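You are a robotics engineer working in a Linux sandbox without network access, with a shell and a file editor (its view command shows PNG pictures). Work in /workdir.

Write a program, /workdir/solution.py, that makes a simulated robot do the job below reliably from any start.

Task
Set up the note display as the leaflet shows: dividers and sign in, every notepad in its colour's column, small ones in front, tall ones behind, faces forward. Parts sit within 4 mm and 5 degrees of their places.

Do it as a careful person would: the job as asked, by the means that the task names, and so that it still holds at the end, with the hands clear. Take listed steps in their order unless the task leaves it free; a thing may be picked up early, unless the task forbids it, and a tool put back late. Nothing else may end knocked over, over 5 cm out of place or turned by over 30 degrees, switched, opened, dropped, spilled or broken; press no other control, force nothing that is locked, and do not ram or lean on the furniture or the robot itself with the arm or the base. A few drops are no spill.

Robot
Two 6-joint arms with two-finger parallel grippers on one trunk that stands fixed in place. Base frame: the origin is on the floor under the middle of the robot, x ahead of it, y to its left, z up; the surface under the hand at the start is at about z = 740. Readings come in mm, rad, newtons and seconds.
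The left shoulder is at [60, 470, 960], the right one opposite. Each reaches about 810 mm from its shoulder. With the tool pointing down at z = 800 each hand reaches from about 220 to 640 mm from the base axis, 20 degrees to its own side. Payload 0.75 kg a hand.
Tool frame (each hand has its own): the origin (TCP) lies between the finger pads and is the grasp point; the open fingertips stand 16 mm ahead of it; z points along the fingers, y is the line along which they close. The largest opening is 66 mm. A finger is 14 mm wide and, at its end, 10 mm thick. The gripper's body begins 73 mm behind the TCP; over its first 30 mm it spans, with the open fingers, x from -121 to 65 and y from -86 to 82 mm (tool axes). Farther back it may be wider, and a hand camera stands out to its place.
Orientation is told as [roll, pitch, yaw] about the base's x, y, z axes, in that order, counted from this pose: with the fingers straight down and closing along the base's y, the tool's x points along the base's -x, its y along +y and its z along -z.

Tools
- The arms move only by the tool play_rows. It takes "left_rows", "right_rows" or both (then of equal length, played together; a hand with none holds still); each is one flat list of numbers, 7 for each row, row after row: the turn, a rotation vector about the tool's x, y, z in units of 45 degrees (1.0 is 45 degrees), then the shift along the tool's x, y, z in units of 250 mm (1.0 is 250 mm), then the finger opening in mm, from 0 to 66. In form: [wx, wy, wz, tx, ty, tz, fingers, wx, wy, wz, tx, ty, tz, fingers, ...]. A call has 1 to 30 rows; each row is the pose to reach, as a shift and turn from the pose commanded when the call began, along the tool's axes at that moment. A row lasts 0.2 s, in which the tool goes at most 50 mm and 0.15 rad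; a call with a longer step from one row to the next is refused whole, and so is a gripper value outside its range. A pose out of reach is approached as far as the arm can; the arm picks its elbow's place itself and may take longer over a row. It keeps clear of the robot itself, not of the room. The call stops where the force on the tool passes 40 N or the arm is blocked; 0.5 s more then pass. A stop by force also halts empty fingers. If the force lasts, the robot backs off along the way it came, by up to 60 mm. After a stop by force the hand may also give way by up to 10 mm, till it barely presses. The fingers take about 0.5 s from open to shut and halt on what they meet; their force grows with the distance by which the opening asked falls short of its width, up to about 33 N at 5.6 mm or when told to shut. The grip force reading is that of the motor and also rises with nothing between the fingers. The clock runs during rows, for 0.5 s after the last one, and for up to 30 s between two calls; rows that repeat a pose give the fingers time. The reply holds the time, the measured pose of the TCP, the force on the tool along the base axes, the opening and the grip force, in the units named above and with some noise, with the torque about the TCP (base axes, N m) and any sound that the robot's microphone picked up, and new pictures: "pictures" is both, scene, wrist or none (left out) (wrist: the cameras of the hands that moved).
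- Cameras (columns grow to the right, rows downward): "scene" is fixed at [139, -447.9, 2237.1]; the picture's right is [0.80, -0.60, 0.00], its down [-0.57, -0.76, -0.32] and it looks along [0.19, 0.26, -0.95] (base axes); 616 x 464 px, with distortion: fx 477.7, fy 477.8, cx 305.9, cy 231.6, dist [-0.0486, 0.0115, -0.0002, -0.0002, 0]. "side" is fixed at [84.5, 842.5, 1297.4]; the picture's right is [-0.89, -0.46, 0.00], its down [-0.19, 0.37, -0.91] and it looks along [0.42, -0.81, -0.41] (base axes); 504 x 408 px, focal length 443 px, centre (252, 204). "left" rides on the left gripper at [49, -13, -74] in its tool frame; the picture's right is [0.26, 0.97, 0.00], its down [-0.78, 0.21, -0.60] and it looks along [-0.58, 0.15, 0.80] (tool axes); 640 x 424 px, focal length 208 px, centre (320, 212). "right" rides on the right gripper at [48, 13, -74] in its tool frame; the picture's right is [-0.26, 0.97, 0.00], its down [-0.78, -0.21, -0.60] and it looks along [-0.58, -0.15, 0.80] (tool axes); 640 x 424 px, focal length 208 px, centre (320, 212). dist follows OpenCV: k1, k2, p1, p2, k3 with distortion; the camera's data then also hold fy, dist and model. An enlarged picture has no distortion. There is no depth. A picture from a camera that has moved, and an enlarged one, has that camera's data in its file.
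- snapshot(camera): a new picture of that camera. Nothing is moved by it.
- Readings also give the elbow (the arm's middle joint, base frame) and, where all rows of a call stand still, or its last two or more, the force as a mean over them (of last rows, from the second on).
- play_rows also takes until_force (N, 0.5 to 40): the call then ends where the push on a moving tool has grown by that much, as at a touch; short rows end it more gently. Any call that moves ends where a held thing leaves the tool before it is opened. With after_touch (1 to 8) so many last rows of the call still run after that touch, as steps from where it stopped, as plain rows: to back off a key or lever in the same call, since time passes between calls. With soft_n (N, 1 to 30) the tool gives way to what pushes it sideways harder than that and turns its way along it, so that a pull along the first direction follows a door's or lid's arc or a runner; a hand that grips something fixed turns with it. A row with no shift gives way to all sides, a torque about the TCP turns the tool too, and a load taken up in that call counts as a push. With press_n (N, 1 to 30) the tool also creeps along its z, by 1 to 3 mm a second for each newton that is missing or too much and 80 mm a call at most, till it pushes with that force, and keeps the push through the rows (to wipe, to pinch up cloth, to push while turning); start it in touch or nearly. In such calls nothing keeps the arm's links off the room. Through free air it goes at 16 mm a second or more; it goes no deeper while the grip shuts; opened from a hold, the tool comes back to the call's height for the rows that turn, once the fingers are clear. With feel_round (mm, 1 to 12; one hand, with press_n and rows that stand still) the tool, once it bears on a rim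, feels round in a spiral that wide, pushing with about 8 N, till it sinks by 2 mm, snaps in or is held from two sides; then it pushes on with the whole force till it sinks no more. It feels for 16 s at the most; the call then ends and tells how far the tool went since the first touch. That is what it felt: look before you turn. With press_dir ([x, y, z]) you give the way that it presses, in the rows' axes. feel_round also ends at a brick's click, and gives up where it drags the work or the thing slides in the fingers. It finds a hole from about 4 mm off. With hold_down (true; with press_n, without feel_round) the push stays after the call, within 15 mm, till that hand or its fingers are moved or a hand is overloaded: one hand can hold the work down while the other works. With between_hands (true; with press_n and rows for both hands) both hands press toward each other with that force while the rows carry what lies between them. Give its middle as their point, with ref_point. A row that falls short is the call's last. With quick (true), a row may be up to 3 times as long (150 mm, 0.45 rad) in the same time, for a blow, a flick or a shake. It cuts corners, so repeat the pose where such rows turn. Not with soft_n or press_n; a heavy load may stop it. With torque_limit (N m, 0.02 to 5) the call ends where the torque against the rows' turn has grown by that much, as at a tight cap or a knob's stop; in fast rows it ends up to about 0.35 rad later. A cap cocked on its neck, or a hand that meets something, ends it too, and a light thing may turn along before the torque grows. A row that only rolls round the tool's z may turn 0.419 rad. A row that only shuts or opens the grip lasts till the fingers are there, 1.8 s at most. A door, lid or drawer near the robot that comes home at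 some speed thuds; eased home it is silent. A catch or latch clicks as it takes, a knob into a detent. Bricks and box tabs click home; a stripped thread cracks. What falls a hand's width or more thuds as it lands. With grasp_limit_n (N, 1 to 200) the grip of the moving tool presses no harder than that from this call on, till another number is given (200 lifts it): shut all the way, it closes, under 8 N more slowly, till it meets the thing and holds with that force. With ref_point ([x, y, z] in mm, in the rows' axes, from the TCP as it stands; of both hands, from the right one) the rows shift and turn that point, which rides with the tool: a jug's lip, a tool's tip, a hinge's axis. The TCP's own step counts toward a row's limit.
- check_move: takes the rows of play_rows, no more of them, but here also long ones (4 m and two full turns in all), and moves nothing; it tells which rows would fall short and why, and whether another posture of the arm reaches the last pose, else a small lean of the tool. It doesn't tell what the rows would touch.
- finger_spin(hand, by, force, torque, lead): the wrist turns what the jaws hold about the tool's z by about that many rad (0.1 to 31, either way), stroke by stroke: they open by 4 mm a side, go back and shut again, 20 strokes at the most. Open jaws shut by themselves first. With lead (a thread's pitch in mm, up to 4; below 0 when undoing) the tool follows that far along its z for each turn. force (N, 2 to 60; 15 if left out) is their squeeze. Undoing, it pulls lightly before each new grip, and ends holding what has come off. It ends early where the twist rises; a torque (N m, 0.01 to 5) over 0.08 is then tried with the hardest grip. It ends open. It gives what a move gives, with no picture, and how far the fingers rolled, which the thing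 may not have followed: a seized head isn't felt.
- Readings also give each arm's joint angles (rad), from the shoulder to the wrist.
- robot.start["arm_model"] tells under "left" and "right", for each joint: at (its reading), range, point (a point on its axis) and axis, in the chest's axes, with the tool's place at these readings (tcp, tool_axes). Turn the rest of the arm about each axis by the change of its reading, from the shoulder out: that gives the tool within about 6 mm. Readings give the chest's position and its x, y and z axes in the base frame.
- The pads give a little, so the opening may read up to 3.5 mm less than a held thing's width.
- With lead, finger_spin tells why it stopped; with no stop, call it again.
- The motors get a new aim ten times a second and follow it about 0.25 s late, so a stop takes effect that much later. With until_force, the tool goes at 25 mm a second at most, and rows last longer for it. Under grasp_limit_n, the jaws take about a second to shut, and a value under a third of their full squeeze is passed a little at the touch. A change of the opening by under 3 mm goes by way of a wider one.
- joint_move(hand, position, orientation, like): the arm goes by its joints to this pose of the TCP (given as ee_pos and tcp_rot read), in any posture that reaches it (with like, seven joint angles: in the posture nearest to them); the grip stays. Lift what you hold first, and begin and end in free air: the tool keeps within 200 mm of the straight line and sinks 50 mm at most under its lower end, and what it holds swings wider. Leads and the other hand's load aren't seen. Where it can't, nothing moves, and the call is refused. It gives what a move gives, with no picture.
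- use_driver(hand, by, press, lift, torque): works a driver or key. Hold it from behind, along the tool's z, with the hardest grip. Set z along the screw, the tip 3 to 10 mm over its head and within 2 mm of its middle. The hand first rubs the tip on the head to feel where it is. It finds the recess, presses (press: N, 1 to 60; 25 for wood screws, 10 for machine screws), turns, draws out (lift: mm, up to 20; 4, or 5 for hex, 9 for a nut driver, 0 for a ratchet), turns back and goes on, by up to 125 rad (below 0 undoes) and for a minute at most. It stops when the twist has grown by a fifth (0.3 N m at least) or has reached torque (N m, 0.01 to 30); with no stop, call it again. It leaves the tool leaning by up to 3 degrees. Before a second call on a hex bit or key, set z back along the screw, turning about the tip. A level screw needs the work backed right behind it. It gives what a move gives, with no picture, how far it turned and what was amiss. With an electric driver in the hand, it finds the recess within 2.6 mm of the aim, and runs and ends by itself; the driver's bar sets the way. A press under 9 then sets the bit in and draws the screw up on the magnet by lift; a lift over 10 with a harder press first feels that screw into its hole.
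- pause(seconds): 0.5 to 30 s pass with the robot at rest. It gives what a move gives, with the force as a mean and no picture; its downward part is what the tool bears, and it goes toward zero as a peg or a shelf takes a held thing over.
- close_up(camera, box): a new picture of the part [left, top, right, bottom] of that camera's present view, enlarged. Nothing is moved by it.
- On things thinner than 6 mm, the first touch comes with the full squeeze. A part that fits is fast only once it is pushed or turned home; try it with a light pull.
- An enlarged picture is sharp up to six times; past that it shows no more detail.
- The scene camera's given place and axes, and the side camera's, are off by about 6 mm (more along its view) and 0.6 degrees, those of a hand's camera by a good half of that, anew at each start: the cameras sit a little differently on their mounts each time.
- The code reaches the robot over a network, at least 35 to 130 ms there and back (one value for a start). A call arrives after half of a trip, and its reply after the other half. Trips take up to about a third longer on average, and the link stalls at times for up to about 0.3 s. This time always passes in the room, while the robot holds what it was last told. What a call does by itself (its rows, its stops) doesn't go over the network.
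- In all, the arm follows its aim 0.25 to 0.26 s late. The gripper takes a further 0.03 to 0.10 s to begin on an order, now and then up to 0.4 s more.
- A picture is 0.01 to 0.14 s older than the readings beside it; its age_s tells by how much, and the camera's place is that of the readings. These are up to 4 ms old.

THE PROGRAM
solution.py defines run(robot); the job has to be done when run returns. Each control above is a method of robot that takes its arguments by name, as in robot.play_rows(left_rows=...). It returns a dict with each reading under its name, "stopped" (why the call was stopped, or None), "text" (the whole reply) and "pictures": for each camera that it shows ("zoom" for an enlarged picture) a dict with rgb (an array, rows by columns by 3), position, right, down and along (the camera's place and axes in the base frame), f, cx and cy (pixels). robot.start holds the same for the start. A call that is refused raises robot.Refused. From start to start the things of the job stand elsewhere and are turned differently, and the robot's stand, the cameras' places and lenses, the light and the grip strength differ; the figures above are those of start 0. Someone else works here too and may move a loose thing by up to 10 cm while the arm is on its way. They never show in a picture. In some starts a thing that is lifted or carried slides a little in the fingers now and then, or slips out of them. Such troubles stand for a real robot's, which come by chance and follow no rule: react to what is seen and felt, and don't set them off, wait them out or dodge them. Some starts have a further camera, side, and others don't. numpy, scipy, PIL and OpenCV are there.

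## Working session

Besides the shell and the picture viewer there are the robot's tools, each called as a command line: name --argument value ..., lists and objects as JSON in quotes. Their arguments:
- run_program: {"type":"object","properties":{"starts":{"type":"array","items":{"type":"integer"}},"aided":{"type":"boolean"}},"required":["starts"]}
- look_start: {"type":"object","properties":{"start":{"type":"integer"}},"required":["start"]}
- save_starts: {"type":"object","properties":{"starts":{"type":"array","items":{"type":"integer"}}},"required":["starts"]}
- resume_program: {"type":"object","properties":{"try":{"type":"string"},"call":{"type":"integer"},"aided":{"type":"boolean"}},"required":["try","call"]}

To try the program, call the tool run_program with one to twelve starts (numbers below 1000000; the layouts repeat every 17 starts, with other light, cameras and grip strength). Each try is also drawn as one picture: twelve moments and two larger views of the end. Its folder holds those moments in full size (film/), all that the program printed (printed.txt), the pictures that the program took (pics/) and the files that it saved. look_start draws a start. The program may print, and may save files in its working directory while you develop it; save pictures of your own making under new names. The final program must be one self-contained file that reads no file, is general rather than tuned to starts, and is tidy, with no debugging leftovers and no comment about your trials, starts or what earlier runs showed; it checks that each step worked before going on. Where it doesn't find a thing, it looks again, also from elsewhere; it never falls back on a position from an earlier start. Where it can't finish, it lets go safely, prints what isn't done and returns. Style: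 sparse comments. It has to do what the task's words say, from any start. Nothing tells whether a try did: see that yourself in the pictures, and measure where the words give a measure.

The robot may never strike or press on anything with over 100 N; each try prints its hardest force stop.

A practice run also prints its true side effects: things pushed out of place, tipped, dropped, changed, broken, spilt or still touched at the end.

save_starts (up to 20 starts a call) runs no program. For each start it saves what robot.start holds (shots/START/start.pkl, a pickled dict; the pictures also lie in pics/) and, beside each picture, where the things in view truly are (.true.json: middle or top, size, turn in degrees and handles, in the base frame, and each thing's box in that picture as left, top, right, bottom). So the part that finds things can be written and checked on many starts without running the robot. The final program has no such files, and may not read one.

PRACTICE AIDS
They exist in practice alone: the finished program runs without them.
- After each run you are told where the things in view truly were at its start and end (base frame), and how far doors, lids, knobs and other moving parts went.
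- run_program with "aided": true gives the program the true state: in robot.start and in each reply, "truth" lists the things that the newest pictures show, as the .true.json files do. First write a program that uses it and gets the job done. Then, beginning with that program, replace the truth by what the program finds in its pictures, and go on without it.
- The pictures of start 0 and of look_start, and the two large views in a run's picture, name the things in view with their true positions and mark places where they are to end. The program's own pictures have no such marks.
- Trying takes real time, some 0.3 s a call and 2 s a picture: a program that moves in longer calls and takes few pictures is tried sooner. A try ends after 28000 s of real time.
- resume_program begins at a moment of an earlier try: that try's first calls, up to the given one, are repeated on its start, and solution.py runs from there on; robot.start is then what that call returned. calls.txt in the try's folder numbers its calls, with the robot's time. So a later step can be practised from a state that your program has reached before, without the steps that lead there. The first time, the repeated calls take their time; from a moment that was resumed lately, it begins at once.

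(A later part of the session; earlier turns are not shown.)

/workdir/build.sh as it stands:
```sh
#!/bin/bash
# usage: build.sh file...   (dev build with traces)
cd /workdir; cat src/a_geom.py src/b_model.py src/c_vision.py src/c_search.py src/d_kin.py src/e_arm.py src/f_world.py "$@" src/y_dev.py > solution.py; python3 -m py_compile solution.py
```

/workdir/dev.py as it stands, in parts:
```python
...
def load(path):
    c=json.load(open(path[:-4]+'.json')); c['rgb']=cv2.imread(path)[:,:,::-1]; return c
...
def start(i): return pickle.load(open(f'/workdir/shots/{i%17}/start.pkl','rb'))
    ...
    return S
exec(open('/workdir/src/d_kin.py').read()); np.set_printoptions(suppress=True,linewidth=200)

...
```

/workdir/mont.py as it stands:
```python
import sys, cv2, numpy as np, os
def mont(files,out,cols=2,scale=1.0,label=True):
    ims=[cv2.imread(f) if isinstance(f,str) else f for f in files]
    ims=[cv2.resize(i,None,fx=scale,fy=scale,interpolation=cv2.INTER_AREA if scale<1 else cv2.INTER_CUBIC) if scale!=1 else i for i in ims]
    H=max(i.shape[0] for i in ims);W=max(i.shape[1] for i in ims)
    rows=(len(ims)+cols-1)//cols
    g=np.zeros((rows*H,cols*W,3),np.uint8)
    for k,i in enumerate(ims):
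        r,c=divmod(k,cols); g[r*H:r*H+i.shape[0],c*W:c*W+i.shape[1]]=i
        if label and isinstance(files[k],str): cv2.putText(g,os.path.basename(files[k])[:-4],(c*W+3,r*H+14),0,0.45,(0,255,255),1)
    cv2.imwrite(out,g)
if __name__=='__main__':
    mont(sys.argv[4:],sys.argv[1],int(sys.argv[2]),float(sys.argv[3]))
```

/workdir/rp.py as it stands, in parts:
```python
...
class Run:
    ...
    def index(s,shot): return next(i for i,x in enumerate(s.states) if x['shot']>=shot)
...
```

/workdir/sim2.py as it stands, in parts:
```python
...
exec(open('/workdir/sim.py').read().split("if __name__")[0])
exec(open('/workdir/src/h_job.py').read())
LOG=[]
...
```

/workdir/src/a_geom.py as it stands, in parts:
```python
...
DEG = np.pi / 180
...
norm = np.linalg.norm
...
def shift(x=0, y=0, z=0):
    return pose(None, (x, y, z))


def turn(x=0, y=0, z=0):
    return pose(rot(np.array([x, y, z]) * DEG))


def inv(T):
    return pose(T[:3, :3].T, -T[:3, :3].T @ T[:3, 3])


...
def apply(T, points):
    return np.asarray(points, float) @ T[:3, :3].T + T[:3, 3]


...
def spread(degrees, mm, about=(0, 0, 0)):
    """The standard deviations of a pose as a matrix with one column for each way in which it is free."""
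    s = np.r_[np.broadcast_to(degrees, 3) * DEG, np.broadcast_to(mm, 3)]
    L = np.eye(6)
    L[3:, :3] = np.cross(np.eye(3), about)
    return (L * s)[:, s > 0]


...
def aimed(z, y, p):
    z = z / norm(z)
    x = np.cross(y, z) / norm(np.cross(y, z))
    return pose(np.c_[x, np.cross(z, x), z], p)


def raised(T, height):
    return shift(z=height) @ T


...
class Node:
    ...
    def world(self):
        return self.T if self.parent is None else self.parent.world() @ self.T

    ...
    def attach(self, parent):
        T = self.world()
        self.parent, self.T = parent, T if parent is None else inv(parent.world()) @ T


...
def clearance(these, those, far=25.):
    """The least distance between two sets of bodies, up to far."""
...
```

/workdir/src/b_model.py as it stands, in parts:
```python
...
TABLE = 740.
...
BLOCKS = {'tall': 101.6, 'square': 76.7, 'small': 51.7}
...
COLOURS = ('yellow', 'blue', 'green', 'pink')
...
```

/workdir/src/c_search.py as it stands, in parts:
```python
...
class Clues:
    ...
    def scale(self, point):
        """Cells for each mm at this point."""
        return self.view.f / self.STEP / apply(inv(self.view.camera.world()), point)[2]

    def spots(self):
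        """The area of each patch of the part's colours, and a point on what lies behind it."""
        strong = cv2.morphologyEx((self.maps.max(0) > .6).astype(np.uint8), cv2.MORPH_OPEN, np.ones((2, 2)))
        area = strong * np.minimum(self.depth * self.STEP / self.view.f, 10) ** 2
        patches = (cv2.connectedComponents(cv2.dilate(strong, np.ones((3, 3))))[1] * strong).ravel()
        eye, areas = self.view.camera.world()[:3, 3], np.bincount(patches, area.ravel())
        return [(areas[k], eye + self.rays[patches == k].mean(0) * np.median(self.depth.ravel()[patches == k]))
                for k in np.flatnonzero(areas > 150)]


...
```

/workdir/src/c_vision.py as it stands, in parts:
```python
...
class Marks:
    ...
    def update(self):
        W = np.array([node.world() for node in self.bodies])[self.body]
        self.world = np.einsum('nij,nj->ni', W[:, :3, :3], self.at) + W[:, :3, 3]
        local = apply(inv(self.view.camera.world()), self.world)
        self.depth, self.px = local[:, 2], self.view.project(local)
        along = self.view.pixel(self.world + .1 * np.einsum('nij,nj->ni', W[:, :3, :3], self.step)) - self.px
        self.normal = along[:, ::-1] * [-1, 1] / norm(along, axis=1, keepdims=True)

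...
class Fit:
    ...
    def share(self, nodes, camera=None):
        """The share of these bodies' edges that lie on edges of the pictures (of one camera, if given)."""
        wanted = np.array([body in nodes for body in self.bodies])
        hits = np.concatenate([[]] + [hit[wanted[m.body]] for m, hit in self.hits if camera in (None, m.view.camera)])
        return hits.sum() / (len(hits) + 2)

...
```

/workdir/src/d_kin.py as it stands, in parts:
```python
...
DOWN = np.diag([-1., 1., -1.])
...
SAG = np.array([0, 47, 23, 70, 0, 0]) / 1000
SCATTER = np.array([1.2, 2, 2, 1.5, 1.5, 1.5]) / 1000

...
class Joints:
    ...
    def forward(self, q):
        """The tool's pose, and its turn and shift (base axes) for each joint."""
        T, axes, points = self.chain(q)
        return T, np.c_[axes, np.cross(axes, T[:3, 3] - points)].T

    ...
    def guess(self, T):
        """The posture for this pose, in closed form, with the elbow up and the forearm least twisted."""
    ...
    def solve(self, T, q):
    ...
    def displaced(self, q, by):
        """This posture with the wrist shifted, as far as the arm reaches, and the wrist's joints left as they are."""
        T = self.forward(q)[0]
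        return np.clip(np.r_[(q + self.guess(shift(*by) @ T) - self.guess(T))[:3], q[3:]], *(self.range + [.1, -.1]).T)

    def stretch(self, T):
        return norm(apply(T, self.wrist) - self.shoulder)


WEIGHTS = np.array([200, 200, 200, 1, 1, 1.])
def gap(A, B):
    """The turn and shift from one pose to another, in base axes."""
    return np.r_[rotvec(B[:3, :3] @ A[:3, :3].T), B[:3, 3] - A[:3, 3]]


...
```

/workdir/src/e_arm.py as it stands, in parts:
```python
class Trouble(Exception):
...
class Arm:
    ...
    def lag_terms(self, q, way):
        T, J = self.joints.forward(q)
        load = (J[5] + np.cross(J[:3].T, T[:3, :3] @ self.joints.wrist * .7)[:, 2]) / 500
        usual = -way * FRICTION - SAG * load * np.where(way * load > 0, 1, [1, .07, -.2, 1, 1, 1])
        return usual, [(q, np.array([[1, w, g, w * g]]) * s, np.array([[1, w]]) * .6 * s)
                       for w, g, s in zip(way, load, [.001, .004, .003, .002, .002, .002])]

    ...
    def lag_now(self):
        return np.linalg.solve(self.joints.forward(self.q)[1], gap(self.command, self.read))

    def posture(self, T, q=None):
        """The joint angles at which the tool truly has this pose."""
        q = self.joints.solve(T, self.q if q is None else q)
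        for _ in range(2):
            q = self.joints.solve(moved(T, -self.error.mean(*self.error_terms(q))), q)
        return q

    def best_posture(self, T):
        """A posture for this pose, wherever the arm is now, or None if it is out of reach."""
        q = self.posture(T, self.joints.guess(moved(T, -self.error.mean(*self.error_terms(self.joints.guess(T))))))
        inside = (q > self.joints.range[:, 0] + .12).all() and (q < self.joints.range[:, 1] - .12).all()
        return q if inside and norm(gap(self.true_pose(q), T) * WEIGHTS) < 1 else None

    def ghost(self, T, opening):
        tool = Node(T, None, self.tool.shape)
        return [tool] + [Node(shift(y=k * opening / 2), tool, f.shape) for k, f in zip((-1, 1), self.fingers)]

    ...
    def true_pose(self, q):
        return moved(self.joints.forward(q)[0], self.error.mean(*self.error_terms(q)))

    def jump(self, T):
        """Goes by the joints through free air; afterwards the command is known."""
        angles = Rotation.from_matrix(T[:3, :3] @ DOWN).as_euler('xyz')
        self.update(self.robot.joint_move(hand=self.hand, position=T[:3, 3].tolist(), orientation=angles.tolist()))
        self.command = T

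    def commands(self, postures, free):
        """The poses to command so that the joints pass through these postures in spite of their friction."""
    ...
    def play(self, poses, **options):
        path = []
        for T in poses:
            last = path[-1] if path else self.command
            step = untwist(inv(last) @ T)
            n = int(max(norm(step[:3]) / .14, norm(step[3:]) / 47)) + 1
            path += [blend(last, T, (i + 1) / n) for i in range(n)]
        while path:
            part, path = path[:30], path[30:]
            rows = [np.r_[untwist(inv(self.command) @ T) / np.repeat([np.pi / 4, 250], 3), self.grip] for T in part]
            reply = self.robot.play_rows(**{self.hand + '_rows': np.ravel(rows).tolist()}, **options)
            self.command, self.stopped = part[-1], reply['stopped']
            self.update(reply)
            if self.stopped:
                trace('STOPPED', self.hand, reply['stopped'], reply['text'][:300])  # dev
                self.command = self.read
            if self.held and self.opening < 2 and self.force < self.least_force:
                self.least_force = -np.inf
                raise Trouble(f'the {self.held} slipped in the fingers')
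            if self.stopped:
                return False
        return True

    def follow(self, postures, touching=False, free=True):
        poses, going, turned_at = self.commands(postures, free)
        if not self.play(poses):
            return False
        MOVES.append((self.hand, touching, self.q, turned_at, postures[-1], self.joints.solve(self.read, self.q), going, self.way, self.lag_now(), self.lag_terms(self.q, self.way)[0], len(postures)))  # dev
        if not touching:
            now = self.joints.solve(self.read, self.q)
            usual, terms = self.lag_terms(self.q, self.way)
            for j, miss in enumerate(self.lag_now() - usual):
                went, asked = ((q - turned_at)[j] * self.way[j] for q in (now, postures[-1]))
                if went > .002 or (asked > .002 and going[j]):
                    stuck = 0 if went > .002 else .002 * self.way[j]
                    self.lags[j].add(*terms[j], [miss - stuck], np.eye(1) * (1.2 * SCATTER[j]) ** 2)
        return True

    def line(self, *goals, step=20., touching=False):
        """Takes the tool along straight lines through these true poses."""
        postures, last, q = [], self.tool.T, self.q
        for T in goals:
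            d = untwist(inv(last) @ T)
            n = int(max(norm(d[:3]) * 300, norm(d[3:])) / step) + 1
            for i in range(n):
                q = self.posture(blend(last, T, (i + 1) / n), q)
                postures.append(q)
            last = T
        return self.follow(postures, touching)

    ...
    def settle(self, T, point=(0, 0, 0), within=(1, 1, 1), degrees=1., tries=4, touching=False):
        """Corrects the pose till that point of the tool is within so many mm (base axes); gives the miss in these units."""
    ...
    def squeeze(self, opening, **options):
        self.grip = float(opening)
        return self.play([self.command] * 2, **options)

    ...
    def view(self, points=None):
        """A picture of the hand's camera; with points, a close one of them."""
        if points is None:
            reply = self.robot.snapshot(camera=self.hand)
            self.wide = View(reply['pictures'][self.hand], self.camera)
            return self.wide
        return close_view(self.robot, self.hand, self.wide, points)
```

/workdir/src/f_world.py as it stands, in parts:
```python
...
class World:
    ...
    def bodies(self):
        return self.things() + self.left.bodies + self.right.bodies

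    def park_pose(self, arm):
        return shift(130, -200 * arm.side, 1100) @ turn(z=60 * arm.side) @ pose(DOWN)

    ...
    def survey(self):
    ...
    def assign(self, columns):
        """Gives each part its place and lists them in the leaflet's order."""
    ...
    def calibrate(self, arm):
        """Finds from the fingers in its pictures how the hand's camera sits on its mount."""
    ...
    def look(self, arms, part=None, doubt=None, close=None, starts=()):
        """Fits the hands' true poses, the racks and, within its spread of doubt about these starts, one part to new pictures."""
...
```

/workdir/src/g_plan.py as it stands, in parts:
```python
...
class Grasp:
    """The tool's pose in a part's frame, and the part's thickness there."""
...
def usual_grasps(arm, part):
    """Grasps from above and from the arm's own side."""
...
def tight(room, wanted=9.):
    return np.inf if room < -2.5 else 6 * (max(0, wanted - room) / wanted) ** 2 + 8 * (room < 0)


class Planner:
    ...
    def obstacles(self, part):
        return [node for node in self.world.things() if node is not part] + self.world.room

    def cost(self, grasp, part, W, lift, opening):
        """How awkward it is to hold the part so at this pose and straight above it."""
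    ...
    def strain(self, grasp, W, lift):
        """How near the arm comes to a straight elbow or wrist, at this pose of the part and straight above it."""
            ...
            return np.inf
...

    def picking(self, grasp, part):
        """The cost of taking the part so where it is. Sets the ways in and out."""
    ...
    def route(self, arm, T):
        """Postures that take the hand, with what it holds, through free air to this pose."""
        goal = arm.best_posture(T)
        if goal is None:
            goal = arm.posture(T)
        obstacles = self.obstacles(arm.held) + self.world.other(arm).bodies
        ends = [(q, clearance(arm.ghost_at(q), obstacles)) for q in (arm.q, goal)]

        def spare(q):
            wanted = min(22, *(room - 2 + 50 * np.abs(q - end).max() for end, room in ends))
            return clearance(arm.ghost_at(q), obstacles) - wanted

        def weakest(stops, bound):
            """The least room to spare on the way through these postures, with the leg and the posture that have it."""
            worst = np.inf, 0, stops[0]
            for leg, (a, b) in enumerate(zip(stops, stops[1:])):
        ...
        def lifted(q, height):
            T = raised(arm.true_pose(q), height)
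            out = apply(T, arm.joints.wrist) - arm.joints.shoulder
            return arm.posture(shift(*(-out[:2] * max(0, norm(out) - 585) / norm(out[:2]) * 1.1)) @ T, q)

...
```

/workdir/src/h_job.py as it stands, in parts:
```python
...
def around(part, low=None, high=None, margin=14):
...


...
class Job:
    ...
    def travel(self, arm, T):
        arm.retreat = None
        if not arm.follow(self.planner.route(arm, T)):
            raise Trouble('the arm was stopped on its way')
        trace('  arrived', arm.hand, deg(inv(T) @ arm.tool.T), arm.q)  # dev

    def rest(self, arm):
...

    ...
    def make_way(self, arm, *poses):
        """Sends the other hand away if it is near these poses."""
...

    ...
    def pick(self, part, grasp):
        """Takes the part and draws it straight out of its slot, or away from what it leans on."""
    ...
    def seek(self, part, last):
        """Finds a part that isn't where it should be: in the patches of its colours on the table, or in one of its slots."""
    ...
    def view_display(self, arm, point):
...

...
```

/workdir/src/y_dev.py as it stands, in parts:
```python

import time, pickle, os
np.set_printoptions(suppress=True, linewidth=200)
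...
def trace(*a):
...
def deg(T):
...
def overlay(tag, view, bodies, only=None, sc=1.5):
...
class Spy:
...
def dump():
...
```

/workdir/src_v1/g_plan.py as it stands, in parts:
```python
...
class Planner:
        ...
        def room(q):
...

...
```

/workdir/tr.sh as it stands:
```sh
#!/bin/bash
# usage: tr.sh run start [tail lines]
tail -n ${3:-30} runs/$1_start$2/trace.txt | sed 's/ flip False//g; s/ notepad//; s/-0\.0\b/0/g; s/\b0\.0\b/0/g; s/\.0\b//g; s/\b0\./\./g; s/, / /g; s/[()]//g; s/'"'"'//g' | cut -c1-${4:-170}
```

View /workdir/v/a.png

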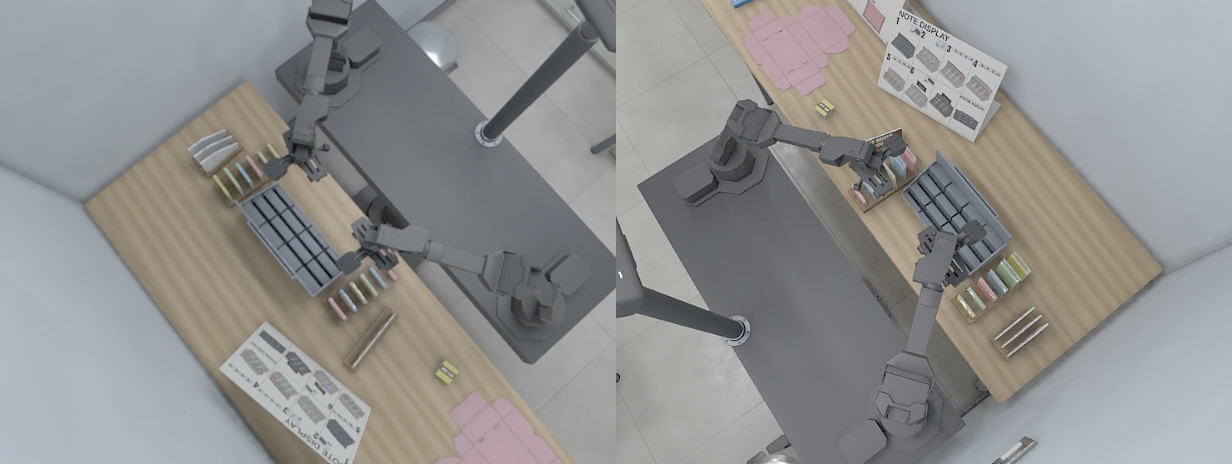

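```bash
cd /workdir; cp -r src src_v4; cat > src/t_exp.py <<'E'


def run(robot):
    w = World(robot)
    for arm in w.arms:
        arm.jump(w.park_pose(arm))
    def jm(arm, q):
        T = arm.joints.forward(np.array(q))[0]
        a = Rotation.from_matrix(T[:3, :3] @ DOWN).as_euler('xyz')
        r = robot.joint_move(hand=arm.hand, position=T[:3, 3].tolist(), orientation=a.tolist(), like=np.insert(q, 2, 0).tolist())
        arm.update(r); arm.command = T
        print('jm', q, arm.q.round(2), T[:3, 3].round(), gap(T, arm.read).round(2)[3:], r['clock'], r['stopped'], r['text'][:90].replace('\n', '|'))
    a = w.right
    jm(a, [.2, -.2, 2.0, .4, -.3, -.3])
    jm(a, [.3, -.1, 1.8, .6, .3, -.8])
    jm(a, [.3, -.1, 1.8, .6, -.2, -.8])
    jm(a, [.3, -.1, 1.8, .6, .0, -.8])
    jm(a, [.3, -.1, 1.8, .6, .2, -.8])
    a = w.left
    rows = [[0, 0, 0, 0, 0, -z / 250, 66] for z in list(range(40, 241, 40)) + list(range(200, -1, -40))]
    r = robot.play_rows(left_rows=np.ravel(rows).tolist()); a.update(r)
    print(r['stopped'], r['text'][:330].replace('\n', '|'), a.q.round(2), gap(a.command, a.read).round(1)[3:])
    r = robot.play_rows(left_rows=[0, 0, 0, 0, 0, 0, 66]); a.update(r)
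    print(r['stopped'], r['text'][:100].replace('\n', '|'), a.q.round(2), gap(a.command, a.read).round(1)[3:])
    r = robot.play_rows(left_rows=[0, 0, 0, 0, 0, 40 / 250, 66]); a.update(r)
    print(r['stopped'], r['text'][:100].replace('\n', '|'), a.q.round(2), gap(a.command, a.read).round(1)[3:], list(r.keys()))
E
./build.sh src/t_exp.py
```

```text
(no output)
```

run_program --starts '[0]' --aided true

```text
start 0: the program ran to its end; ended at 14 s after 10 calls; force stops 0; side effects: none; picture: runs/023_start0/film.png
truly, at the start (base frame, mm): small bagged notepad middle [330.0, 160.0, 784.0], turned -90.0 degrees; small bagged notepad middle [370.0, 160.0, 784.0], turned -90.0 degrees; square bagged notepad middle [410.0, 160.0, 796.0], turned -90.0 degrees; square bagged notepad middle [450.0, 160.0, 796.0], turned -90.0 degrees; tall bagged notepad middle [490.0, 160.0, 812.0], turned -90.0 degrees; tall bagged notepad middle [530.0, 160.0, 812.0], turned -90.0 degrees; small bagged notepad middle [385.0, -340.0, 784.0], turned -90.0 degrees; small bagged notepad middle [425.0, -340.0, 784.0], turned -90.0 degrees; square bagged notepad middle [465.0, -340.0, 796.0], turned -90.0 degrees; square bagged notepad middle [505.0, -340.0, 796.0], turned -90.0 degrees; tall bagged notepad middle [545.0, -340.0, 812.0], turned -90.0 degrees; tall bagged notepad middle [585.0, -340.0, 812.0], turned -90.0 degrees; display divider middle [464.0, -468.0, 805.0], turned -89.0 degrees; display divider middle [464.0, -498.0, 805.0], turned -89.0 degrees; display divider middle [465.0, -528.0, 805.0], turned -89.0 degrees; header sign middle [480.0, 282.0, 788.0], turned -14.0 degrees
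truly, at the end (base frame, mm): small bagged notepad middle [330.0, 160.0, 784.0], turned -90.0 degrees; small bagged notepad middle [370.0, 160.0, 784.0], turned -90.0 degrees; square bagged notepad middle [410.0, 160.0, 796.0], turned -90.0 degrees; square bagged notepad middle [450.0, 160.0, 796.0], turned -90.0 degrees; tall bagged notepad middle [490.0, 160.0, 812.0], turned -90.0 degrees; tall bagged notepad middle [530.0, 160.0, 812.0], turned -90.0 degrees; small bagged notepad middle [385.0, -340.0, 784.0], turned -90.0 degrees; small bagged notepad middle [425.0, -340.0, 784.0], turned -90.0 degrees; square bagged notepad middle [465.0, -340.0, 796.0], turned -90.0 degrees; square bagged notepad middle [505.0, -340.0, 796.0], turned -90.0 degrees; tall bagged notepad middle [545.0, -340.0, 812.0], turned -90.0 degrees; tall bagged notepad middle [585.0, -340.0, 812.0], turned -90.0 degrees; display divider middle [464.0, -468.0, 805.0], turned -89.0 degrees; display divider middle [464.0, -498.0, 805.0], turned -89.0 degrees; display divider middle [465.0, -528.0, 805.0], turned -89.0 degrees; header sign middle [480.0, 282.0, 788.0], turned -14.0 degrees
jm [0.2, -0.2, 2.0, 0.4, -0.3, -0.3] [ 0.2  -0.2   2.    0.4  -0.29 -0.3 ] [ 544. -395. 1207.] [ 0.14  1.48 -1.83] 6.3 None clock: 6.3|left_ee_pos: [131.0, 197.2, 1092.4]|left_tcp_rot: [0.007, 0.028, -1.042]|left_f
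jm [0.3, -0.1, 1.8, 0.6, 0.3, -0.8] [ 0.3  -0.1   1.82  0.61  0.29 -0.81] [ 537. -287. 1153.] [-0.92 -3.18 -8.94] 7.8 None clock: 7.8|left_ee_pos: [131.0, 197.3, 1092.3]|left_tcp_rot: [0.007, 0.028, -1.042]|left_f
jm [0.3, -0.1, 1.8, 0.6, -0.2, -0.8] [ 0.3  -0.1   1.81  0.63 -0.19 -0.83] [ 568. -336. 1233.] [ 0.29  0.49 -9.88] 9.2 None clock: 9.2|left_ee_pos: [130.7, 197.3, 1092.2]|left_tcp_rot: [0.007, 0.028, -1.042]|left_f
jm [0.3, -0.1, 1.8, 0.6, 0.0, -0.8] [ 0.3  -0.1   1.82  0.56 -0.01 -0.76] [ 561. -315. 1200.] [ 0.47 -2.13 -8.3 ] 10.2 None clock: 10.2|left_ee_pos: [130.7, 197.4, 1092.2]|left_tcp_rot: [0.007, 0.028, -1.042]|left_
jm [0.3, -0.1, 1.8, 0.6, 0.2, -0.8] [ 0.3  -0.1   1.81  0.58  0.19 -0.78] [ 547. -296. 1168.] [ 0.1  -0.21 -6.63] 11.2 None clock: 11.2|left_ee_pos: [130.6, 197.5, 1092.3]|left_tcp_rot: [0.007, 0.028, -1.042]|left_
None clock: 12.6|left_ee_pos: [130.1, 199.4, 1236.4]|left_tcp_rot: [0.002, 0.007, -1.045]|left_ft_force: [-2.6, 11.6, -14.8]|left_ft_torque: [-0.25, 0.01, -0.02]|left_opening: 66.2|left_finger_force: 0.0|left_joint angles: [1.318, -0.08, 0.0, 1.04, 0.0, 2.19, 0.272]|left_elbow: [69.0, 435.9, 1263.7]|left hand out of reach, approached [ 1.32 -0.08  1.04  0.    2.19  0.27] [  0.1  -0.6 136.4]
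None clock: 13.4|left_ee_pos: [130.1, 199.2, 1236.8]|left_tcp_rot: [0.002, 0.007, -1.045]|left_ft_force:  [ 1.32 -0.08  1.03  0.    2.19  0.27] [  0.1  -0.8 136.8]
None clock: 14.2|left_ee_pos: [131.5, 193.4, 1192.4]|left_tcp_rot: [0.009, 0.028, -1.046]|left_ft_force:  [ 1.32 -0.13  1.26  0.    2.04  0.27] [ 1.5 -6.6 92.4] ['stopped', 'text', 'clock', 'left_ee_pos', 'left_tcp_rot', 'left_ft_force', 'left_ft_torque', 'left_opening', 'left_finger_force', 'left_joint angles', 'left_elbow', 'right_ee_pos', 'right_tcp_rot', 'right_ft_force', 'right_ft_torque', 'right_opening', 'right_finger_force', 'right_joint angles', 'right_elbow', "left joints allow a turn about the tool's z of", 'chest position', 'chest axes', 'truth', 'pictures']
```

```bash
cd /workdir; python3 - <<'E'
import re
def sub(path, a, b, n=1):
    s=open(path).read(); assert s.count(a)>=1, (path,a); open(path,'w').write(s.replace(a,b) if n==0 else s.replace(a,b,n))
p='src/e_arm.py'
sub(p,'''    def jump(self, T):
        """Goes by the joints through free air; afterwards the command is known."""
        angles = Rotation.from_matrix(T[:3, :3] @ DOWN).as_euler('xyz')
        self.update(self.robot.joint_move(hand=self.hand, position=T[:3, 3].tolist(), orientation=angles.tolist()))
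        self.command = T
''','''    def jump(self, T, q=None):
        """Goes by the joints through free air, to the posture nearest to this one; afterwards the command is known."""
        angles = Rotation.from_matrix(T[:3, :3] @ DOWN).as_euler('xyz')
        like = {} if q is None else {'like': np.insert(q, 2, 0).tolist()}
        try:
            reply = self.robot.joint_move(hand=self.hand, position=T[:3, 3].tolist(), orientation=angles.tolist(), **like)
        except self.robot.Refused as refusal:
            trace('REFUSED', refusal)  # dev
            return False
        return self.arrive(reply, T)

    def arrive(self, reply, command):
        self.update(reply)
        self.stopped, self.command = reply['stopped'], self.read if reply['stopped'] else command
        if self.stopped: trace('STOPPED', self.hand, reply['stopped'][:90])  # dev
        if self.held and self.opening < 2 and self.force < self.least_force:
            self.least_force = -np.inf
            raise Trouble(f'the {self.held} slipped in the fingers')
        return not self.stopped
''')
sub(p,'''            self.command, self.stopped = part[-1], reply['stopped']
            self.update(reply)
            if self.stopped:
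                trace('STOPPED', self.hand, reply['stopped'], reply['text'][:300])  # dev
                self.command = self.read
            if self.held and self.opening < 2 and self.force < self.least_force:
                self.least_force = -np.inf
                raise Trouble(f'the {self.held} slipped in the fingers')
            if self.stopped:
                return False
        return True
''','''            if not self.arrive(reply, part[-1]):
                return False
            if 'out of reach' in reply['text'] or norm(gap(self.command, self.read) * WEIGHTS) > 50:
                # A row that falls short ends the call, and leaves the command unknown.
                trace('SHORT', self.hand, gap(self.command, self.read) * WEIGHTS, self.q, [l[:150] for l in reply['text'].split('\\n') if not re.match(r'(left|right)[_ ](ee|tcp|ft|open|fing|joint|elb)|chest|clock', l)])  # dev
                self.command = self.read
                self.jump(self.read, self.q)
                return False
        return True
''')
sub(p,'''        if not touching:
            now = self.joints.solve(self.read, self.q)
            usual, terms = self.lag_terms(self.q, self.way)
            for j, miss''','''        usual, terms = self.lag_terms(self.q, self.way)
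        if not touching and np.abs(self.lag_now() - usual).max() < .03:
            now = self.joints.solve(self.read, self.q)
            for j, miss''')
sub(p,'''        return np.linalg.solve(self.joints.forward(self.q)[1], gap(self.command, self.read))''',
'''        J = self.joints.forward(self.q)[1] * WEIGHTS[:, None]
        return np.linalg.solve(J.T @ J + 4 * np.eye(6), J.T @ (gap(self.command, self.read) * WEIGHTS))''')
sub(p,'''    def line(self''','''    def travel(self, postures):
        """Follows postures through free air. Where the wrist is nearly straight, rows may take it the wrong way round."""
        for straight, run in itertools.groupby(postures, lambda q: abs(q[4]) < .2):
            run = list(run)
            if not (all(self.jump(self.commands([q], True)[0][0], q) for q in run[::-3][::-1]) if straight else self.follow(run)):
                return False
        return True

    def line(self''')
p='src/g_plan.py'
sub(p,'''        if goal is None:
            goal = arm.posture(T)
        obstacles''','''        if goal is None:
            goal = arm.joints.limited(arm.posture(T))
            if norm(gap(arm.true_pose(goal), T) * WEIGHTS) > 15:
                raise Trouble('the place is out of reach')
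        obstacles''')
sub(p,'''            return arm.posture(shift(*(-out[:2] * max(0, norm(out) - 585) / norm(out[:2]) * 1.1)) @ T, q)''',
'''            return arm.joints.limited(arm.posture(shift(*(-out[:2] * max(0, norm(out) - 585) / norm(out[:2]) * 1.1)) @ T, q))''')
p='src/d_kin.py'
sub(p,'''        return np.clip(np.r_[(q + self.guess(shift(*by) @ T) - self.guess(T))[:3], q[3:]], *(self.range + [.1, -.1]).T)''',
'''        return self.limited(np.r_[(q + self.guess(shift(*by) @ T) - self.guess(T))[:3], q[3:]])

    def limited(self, q):
        return np.clip(q, *(self.range + MARGINS).T)''')
sub(p,'''SCATTER =''','''MARGINS = np.array([[.1, -.1], [.1, -.1], [.4, -.1], [.1, -.1], [.1, -.1], [.1, -.1]])
SCATTER =''')
p='src/e_arm.py'
sub(p,'''        inside = (q > self.joints.range[:, 0] + .12).all() and (q < self.joints.range[:, 1] - .12).all()
        return q if inside and norm(gap(self.true_pose(q), T) * WEIGHTS) < 1 else None''','''        return q if norm(gap(self.true_pose(self.joints.limited(q)), T) * WEIGHTS) < 1 else None''')
p='src/h_job.py'
sub(p,'''        if not arm.follow(self.planner.route(arm, T)):
            raise''','''        if not arm.travel(self.planner.route(arm, T)) and (arm.stopped or not arm.travel(self.planner.route(arm, T))):
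            raise''')
sub('src/y_dev.py','import time, pickle, os','import time, pickle, os, re')
p='src/c_search.py'
sub(p,'''                for k in np.flatnonzero(areas > 150)]''','''                for k in np.flatnonzero(areas > 150)]''')
sub(p,'''        strong = cv2.morphologyEx((self.maps.max(0) > .6).astype(np.uint8), cv2.MORPH_OPEN, np.ones((2, 2)))''',
'''        strong = cv2.morphologyEx(((self.maps.max(0) > .6) & (self.depth < 1e4)).astype(np.uint8), cv2.MORPH_OPEN, np.ones((2, 2)))''')
sub(p,'''self.view.f / self.STEP / apply(inv(self.view.camera.world()), point)[2]''','''self.view.f / self.STEP / max(apply(inv(self.view.camera.world()), point)[2], 60)''')
E
python3 - <<'E'
import pickle,numpy as np,sys
sys.path.insert(0,'/workdir')
s=pickle.load(open('/workdir/shots/0/start.pkl','rb'))
exec(open('/workdir/src/a_geom.py').read()+open('/workdir/src/d_kin.py').read())
j=Joints(s,'left')
for q2 in (.035,.2,.3,.435,.6,.8,1.0):
    T=j.forward(np.array([0,0,q2,0,.5,0]))[0]; print(q2, round(j.stretch(T),1))
E
cat sim.py | head -60; cat src/t_drop.py | head -40
```

```text
0.035 603.9
0.2 605.9
0.3 605.0
0.435 601.5
0.6 593.5
0.8 578.4
1.0 557.5
"""offline: a World built from truth, for planner tests"""
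import sys; sys.path.insert(0,'/workdir')
import json,glob
for f in ('a_geom','b_model','c_vision','c_search','d_kin','e_arm','f_world','g_plan','y_dev'): exec(open(f'/workdir/src/{f}.py').read())
src=open('/workdir/dev.py').read(); exec(src[src.index('def truth'):src.index('def world')])
def make(st):
    class R: start=pickle.load(open(f'/workdir/shots/{st%17}/start.pkl','rb'))
    w=World(R); tr=truth(st); D=pickle.load(open('/workdir/D.pkl','rb'))[st%17]
    w.display.T=shift(round((D[0,3]-25)/50)*50+25,round((D[1,3]+90)/50)*50-90,740)
    for r,n in zip(w.racks,'LRVS'): r.T=tr[n]
    for p,c in zip(w.parts,'pink blue green yellow blue pink yellow green pink blue green yellow'.split()): p.colour=c
    return w
if __name__=='__main__':
  for st in map(int,sys.argv[1:]):
    w=make(st); P=Planner(w); print('start',st,w.display.T[:2,3])
    for part in w.assign(COLOURS):
        t=time.time()
        try:
            gs,spots=P.plan(part); take=gs[-1]; E=take.ending
            a=take.arm; G=part.goal.world()@E
            a.held=None; a.grip=take.opening
            busy=[n for h in (0,MOUTHS[part.kind][0]+18) for n in a.ghost_at(a.best_posture(raised(G@take.T,min(h,MOUTHS[part.kind][0]+10))))]
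            P.post(w.other(a),raised(G,MOUTHS[part.kind][0])[:3,3],G[:3,0],busy)
        except Trouble as e: print('TROUBLE',e)
        part.parent,part.T=part.goal,np.eye(4)
        if time.time()-t>3: print('   slow',round(time.time()-t,1))

    def park(self):
        for arm in self.world.arms:
            arm.grip = 66.
            self.travel(arm, self.world.park_pose(arm))

    def run(self):
        world = self.world
        world.survey()
        for arm in world.arms:
            world.calibrate(arm)
        for arm in world.arms:
            D = world.display.T
            self.watch(arm, apply(D, (-76, -40 * arm.side, 17)), D[:3, 0], world.other(arm).bodies)
            self.rest(arm)
        order = world.assign(COLOURS)
        rng = np.random.default_rng(int(abs(world.racks[0].T[0, 3]) * 10))
        log = []
        for k in (0, 3 + rng.integers(4), 7 + rng.integers(4), 11 + rng.integers(4), 15, 3 + rng.integers(4), 7 + rng.integers(4)):
            part = order[k]
            if part.parent is not part.rack: continue
            try:
                grasps, spots = self.planner.plan(part)
                arm = grasps[0].arm
                try:
                    self.pick(part, grasps[0])
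                    T = spots[0] if spots else raised(part.goal.world(), MOUTHS[part.kind][0] + 24)
                    path = self.planner.route(arm, T @ inv(part.T))
                    arm.follow(path[:max(1, int(len(path) * rng.uniform(.1, 1)))])
                except Lost as e:
                    trace('LOST', e)
                W = part.world(); arm.held = None
                arm.squeeze(12); arm.line(raised(arm.tool.T, 30))
                part.parent, part.T = None, shift(z=-900)
                self.park()
                TRUTH['log'] = []
                wide = world.scene_view()
                views = [close_view(world.robot, 'scene', wide, corners(W[0, 3] + np.array([-170, 170]), W[1, 3] + np.array([-170, 170]), (TABLE, TABLE + 100)))]
                cands = [t for t in TRUTH['log'][0] if part.kind in t['name'] and not any(norm(np.array(t['centre']) - c) < 15 for c in
                         [apply(p.world(), (0, 0, p.shape.hi[2] / 2)) for p in world.parts] + [x[2]['centre'] for x in log])]
```

```bash
cd /workdir; cat > src/t_base.py <<'E'


def begin(robot):
    robot = Spy(robot)
    job = Job(robot); world = job.world
    world.survey()
    for arm in world.arms:
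        world.calibrate(arm)
    for arm in world.arms:
        job.view_display(arm, (-76, -40 * arm.side, 17))
        job.rest(arm)
    return job, world, world.assign(COLOURS)


def fell(job, part, xy, lean, yaws=range(-180, 180, 15), height=2):
    """Takes a part from its rack and lets it fall over at this place (display frame). lean > 0: face up."""
    world = job.world
    grasps = [g for arm in world.arms for g in usual_grasps(arm, part)]
    options = []
    for g in sorted(grasps, key=lambda g: g.cost):
        c = job.planner.picking(g, part)
        if c > 4: continue
        for yaw in yaws:
            W = turn(z=yaw) @ turn(y=lean)
            mid = apply(turn(z=yaw) @ turn(y=90 * np.sign(lean)), part.middle)
            W = shift(*(world.display.T[:2, 3] + xy - mid[:2]), TABLE + 5 + height) @ W
            if g.arm.joints.stretch(W @ g.T) < 585:
                k = c + job.planner.cost(g, part, W, 50, 50)
                if k < 6: options.append((k + job.planner.strain(g, W, 50) + list(yaws).index(yaw) * .01, len(options), g, W))
        if options and min(options)[0] < 1.5: break
    c, i, g, W = min(options)
    job.pick(part, g); arm = g.arm
    job.travel(arm, raised(W @ inv(part.T), 50)); arm.line(W @ inv(part.T), step=10)
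    part.attach(None); arm.held = None
    arm.squeeze(50); arm.line(arm.tool.T @ shift(z=-35), raised(arm.tool.T @ shift(z=-35), 40))
    trace('FELLED', part, c, deg(W))
    job.seek(part, part.T)
E
cat > src/t_exp.py <<'E'


def corner_grasps(arm, part):
    top = BLOCKS[part.kind]
    up = np.sign(part.world()[2, 0])
    for y, z in ((-38, 1), (38, 1)):
        b = np.array([0, -np.sign(y), 1.]) / 2 ** .5
        for roll, lean in itertools.product((1, -1), (15,)):
            way = -up * np.array([1., 0, 0]) * np.cos(lean * DEG) + b * np.sin(lean * DEG)
            T = aimed(way, roll * np.cross(b, [1, 0, 0]), np.array([-up * 4.55, y, z]) + b * 20) @ shift(z=-16.5)
            g = Grasp(arm, T, 51.); g.opening = 66.
            yield g


def run(robot):
    job, world, order = begin(robot)
    try:
        part = world.parts[2]
        fell(job, part, (-150, 20), 45)
        W = part.world()
        options = []
        for arm in world.arms:
            for g in corner_grasps(arm, part):
                c = tight(clearance(arm.ghost(W @ g.T, 66), [n for n in job.planner.obstacles(part) if n is not world.room[0]])) + job.planner.strain(g, W, 50)
                options.append((c, len(options), g))
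        c, i, g = min(options); arm = g.arm
        print('cost', c, arm.hand, deg(W).round(1))
        for limit in (8, 200):
            job.make_way(arm, W, arm.tool.T)
            arm.grip = 66.
            job.travel(arm, raised(part.world() @ g.T, 55))
            for _ in range(2):
                world.look([arm], part, spread(3, 4, part.middle), around(part))
                arm.line(raised(part.world() @ g.T, 25))
            T = part.world() @ g.T
            arm.settle(raised(T, 4), (0, 0, 16), (1, 1, 2), .6, 4)
            arm.line(raised(T, -1.5), step=4, touching=True)
            print('at', deg(inv(T) @ arm.tool.T).round(1))
            before = part.world()
            arm.squeeze(0, grasp_limit_n=limit); arm.squeeze(0)
            print('shut', limit, arm.opening, arm.force)
            f = world.look([arm], part, spread((8, 1, 1), (1, 10, 10), part.middle), around(part))
            print('moved', f.share([part]), deg(inv(before) @ part.world()).round(1))
            before = part.world()
            arm.line(raised(arm.tool.T, 20), step=5)
            print('lifted', arm.opening, arm.force)
            overlay('lift', arm.view(), world.bodies(), [part])
            arm.line(raised(arm.tool.T, -19), step=5, touching=True)
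            arm.squeeze(66)
    except Trouble as t:
        print('TROUBLE', t)
    dump()
E
sed -i 's/^def run(robot):$/def run(robot):/' src/h_job.py; ./build.sh src/g_plan.py src/h_job.py src/t_base.py src/t_exp.py; python3 chk.py
```

```text
unused globals {'T00', 'run', 'pad_shape'}
unused methods {'__str__', '__getattr__'}
unread attrs {'source'}
```

run_program --starts '[0]' --aided true

```text
start 0: the program ran to its end; ended at 141 s after 119 calls; force stops 1, the hardest at 40 N; side effects: none; picture: runs/024_start0/film.png
truly, at the start (base frame, mm): small bagged notepad middle [330.0, 160.0, 784.0], turned -90.0 degrees; small bagged notepad middle [370.0, 160.0, 784.0], turned -90.0 degrees; square bagged notepad middle [410.0, 160.0, 796.0], turned -90.0 degrees; square bagged notepad middle [450.0, 160.0, 796.0], turned -90.0 degrees; tall bagged notepad middle [490.0, 160.0, 812.0], turned -90.0 degrees; tall bagged notepad middle [530.0, 160.0, 812.0], turned -90.0 degrees; small bagged notepad middle [385.0, -340.0, 784.0], turned -90.0 degrees; small bagged notepad middle [425.0, -340.0, 784.0], turned -90.0 degrees; square bagged notepad middle [465.0, -340.0, 796.0], turned -90.0 degrees; square bagged notepad middle [505.0, -340.0, 796.0], turned -90.0 degrees; tall bagged notepad middle [545.0, -340.0, 812.0], turned -90.0 degrees; tall bagged notepad middle [585.0, -340.0, 812.0], turned -90.0 degrees; display divider middle [464.0, -468.0, 805.0], turned -89.0 degrees; display divider middle [464.0, -498.0, 805.0], turned -89.0 degrees; display divider middle [465.0, -528.0, 805.0], turned -89.0 degrees; header sign middle [480.0, 282.0, 788.0], turned -14.0 degrees
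truly, at the end (base frame, mm): small bagged notepad middle [330.0, 160.0, 784.0], turned -90.0 degrees; small bagged notepad middle [370.0, 160.0, 784.0], turned -90.0 degrees; square bagged notepad middle [414.0, -6.0, 745.0], turned -1.0 degrees; square bagged notepad middle [450.0, 160.0, 796.0], turned -90.0 degrees; tall bagged notepad middle [490.0, 160.0, 812.0], turned -90.0 degrees; tall bagged notepad middle [530.0, 160.0, 812.0], turned -90.0 degrees; small bagged notepad middle [385.0, -340.0, 784.0], turned -90.0 degrees; small bagged notepad middle [425.0, -340.0, 784.0], turned -90.0 degrees; square bagged notepad middle [465.0, -340.0, 796.0], turned -90.0 degrees; square bagged notepad middle [505.0, -340.0, 796.0], turned -90.0 degrees; tall bagged notepad middle [545.0, -340.0, 812.0], turned -90.0 degrees; tall bagged notepad middle [585.0, -340.0, 812.0], turned -90.0 degrees; display divider middle [464.0, -468.0, 805.0], turned -89.0 degrees; display divider middle [464.0, -498.0, 805.0], turned -89.0 degrees; display divider middle [465.0, -528.0, 805.0], turned -89.0 degrees; header sign middle [480.0, 282.0, 788.0], turned -14.0 degrees
cost 0.0 right [ -57.5   76.    58.1  366.4 -113.9  745.7]
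at [ 0.1 -0.3 -0.1 -1.4  0.4 -0.1]
shut 8 0.0 2.4
moved 0.3597983341080083 [  0.6   0.   -0.   -0.1 -11.5  11.5]
lifted 0.0 0.0
at [-0.4 -0.2 -0.1 -2.   1.8  0. ]
shut 200 0.1 25.8
moved 0.6128901837511835 [ 0.9  0.1  0.1 -0.2 -6.8 10.6]
lifted 0.1 25.8
```

```bash
cd /workdir; ./tr.sh 024 0 42 | grep -v '^  route\|^  post'; ls runs/024_start0/ov | tail -3; python3 mont.py v/a.png 2 0.7 $(ls runs/024_start0/ov/*.jpg | tail -5 | sed -n '1p;2p;4p;5p')
```

```text
  arrived left [.1 -.1 -.2 -.5 .9 -.7] [1.3 -.3 1.7 .1 1.7 .2]
  arrived right [-.1 -.1 -.1 .2 .1 -.3] [1.4 -.3 1.8 0 1.7 .3]
SEEK green square [369.6 -110.5 745] [7689 [383 -72 740] 7616 [383 -71 740] 1122 [73 -457 1308] 400 [370 -111 740] 300 [418 169 797] 300 [523 -126 821]]
  arrived left [-.2 .1 .1 -1.4 1.9 .7] [1.2 .7 1.1 -.3 1.1 .9]
  look left .81 [.2 .2 -.1 1.5 -.8 -.7] [] 11
  look left .8 [.1 0 0 -.4 .1 -.1] [] 12
  arrived left [0 -.3 -.2 -.6 .5 -.4] [1 .5 1.7 .2 .5 -.3]
  look left .78 [.3 .5 -.1 .1 -.6 -.3] [] 13
  look left .77 [0 .1 -.1 .4 .1 -.6] [] 14
  arrived left [0 -.2 0 -.1 1.1 -.5] [.5 -.4 2.1 .5 1.3 -.8]
  arrived right [-.3 .1 0 -.2 1 -.5] [1.2 .3 1.8 -.4 .9 1.3]
  look right .8 [-.1 .7 -.4 4.7 .4 -2.6] [] 15
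  look right .79 [0 0 0 -.1 .1 .3] [] 16
  arrived right [-.1 .1 0 -.8 -.2 .2] [.8 .2 2 .2 .6 -.5]
  look right .79 [-.1 1.1 -.3 2.4 -.9 -.9] [] 17
  look right .79 [-.1 .1 .1 -.1 .1 -.4] [] 18
  locate green square [1.8] [-57.5 76 58.1 366.4 -113.9 745.7] [19 20 21 22 23 24]
FOUND green square 1.8 astray [-57.5 76 58.1 366.4 -113.9 745.7] T[-.7 .5 .8]
  arrived right [-.1 0 -.3 .5 .7 1] [1 .5 1.8 -.2 .6 .6]
  look right .79 [0 .1 0 -1.1 -.1 -1] [.81 [0 -.2 -.4 1.3 -.9 .3] T[.2 .5 -.4]] 25
  look right .73 [.1 0 -.1 -.2 -.1 .1] [.8 [0 0 0 -.2 -.1 -.1] T[.2 .5 -.2]] 26
  settled 2 [.3 0 .1 .8 .4 .6]
  look right .8 [-.1 -.1 0 -.6 .3 -.1] [.36 [.6 0 0 -.1 -11.5 11.5] T[14.8 8.4 0]] 27
STOPPED right stopped in row 1 right hand: the force on the tool passed its limit at 40 N the reading
  arrived right [-.6 -1.3 -.5 -6.3 3.6 -7.2] [1 .5 1.8 -.3 .6 .6]
  look right .77 [-.1 .1 0 0 .5 -.1] [.43 [-6.5 2.7 1.6 -4.9 -15.4 9.9] T[-4.3 -15.1 2.7]] 29
  look right .78 [.1 .2 0 -.1 -.7 -.6] [.75 [-2.4 -2.8 -.9 3.2 -2.6 14.5] T[-1.5 -1 1.3]] 30
  settled 2 [.3 -.4 -.2 .3 .2 -.6]
  look right .76 [.2 -.2 .3 1.1 .6 -.3] [.61 [.9 .1 .1 -.2 -6.8 10.6] T[7.3 8.6 1.4]] 31
030.jpg
031.jpg
032.jpg
```

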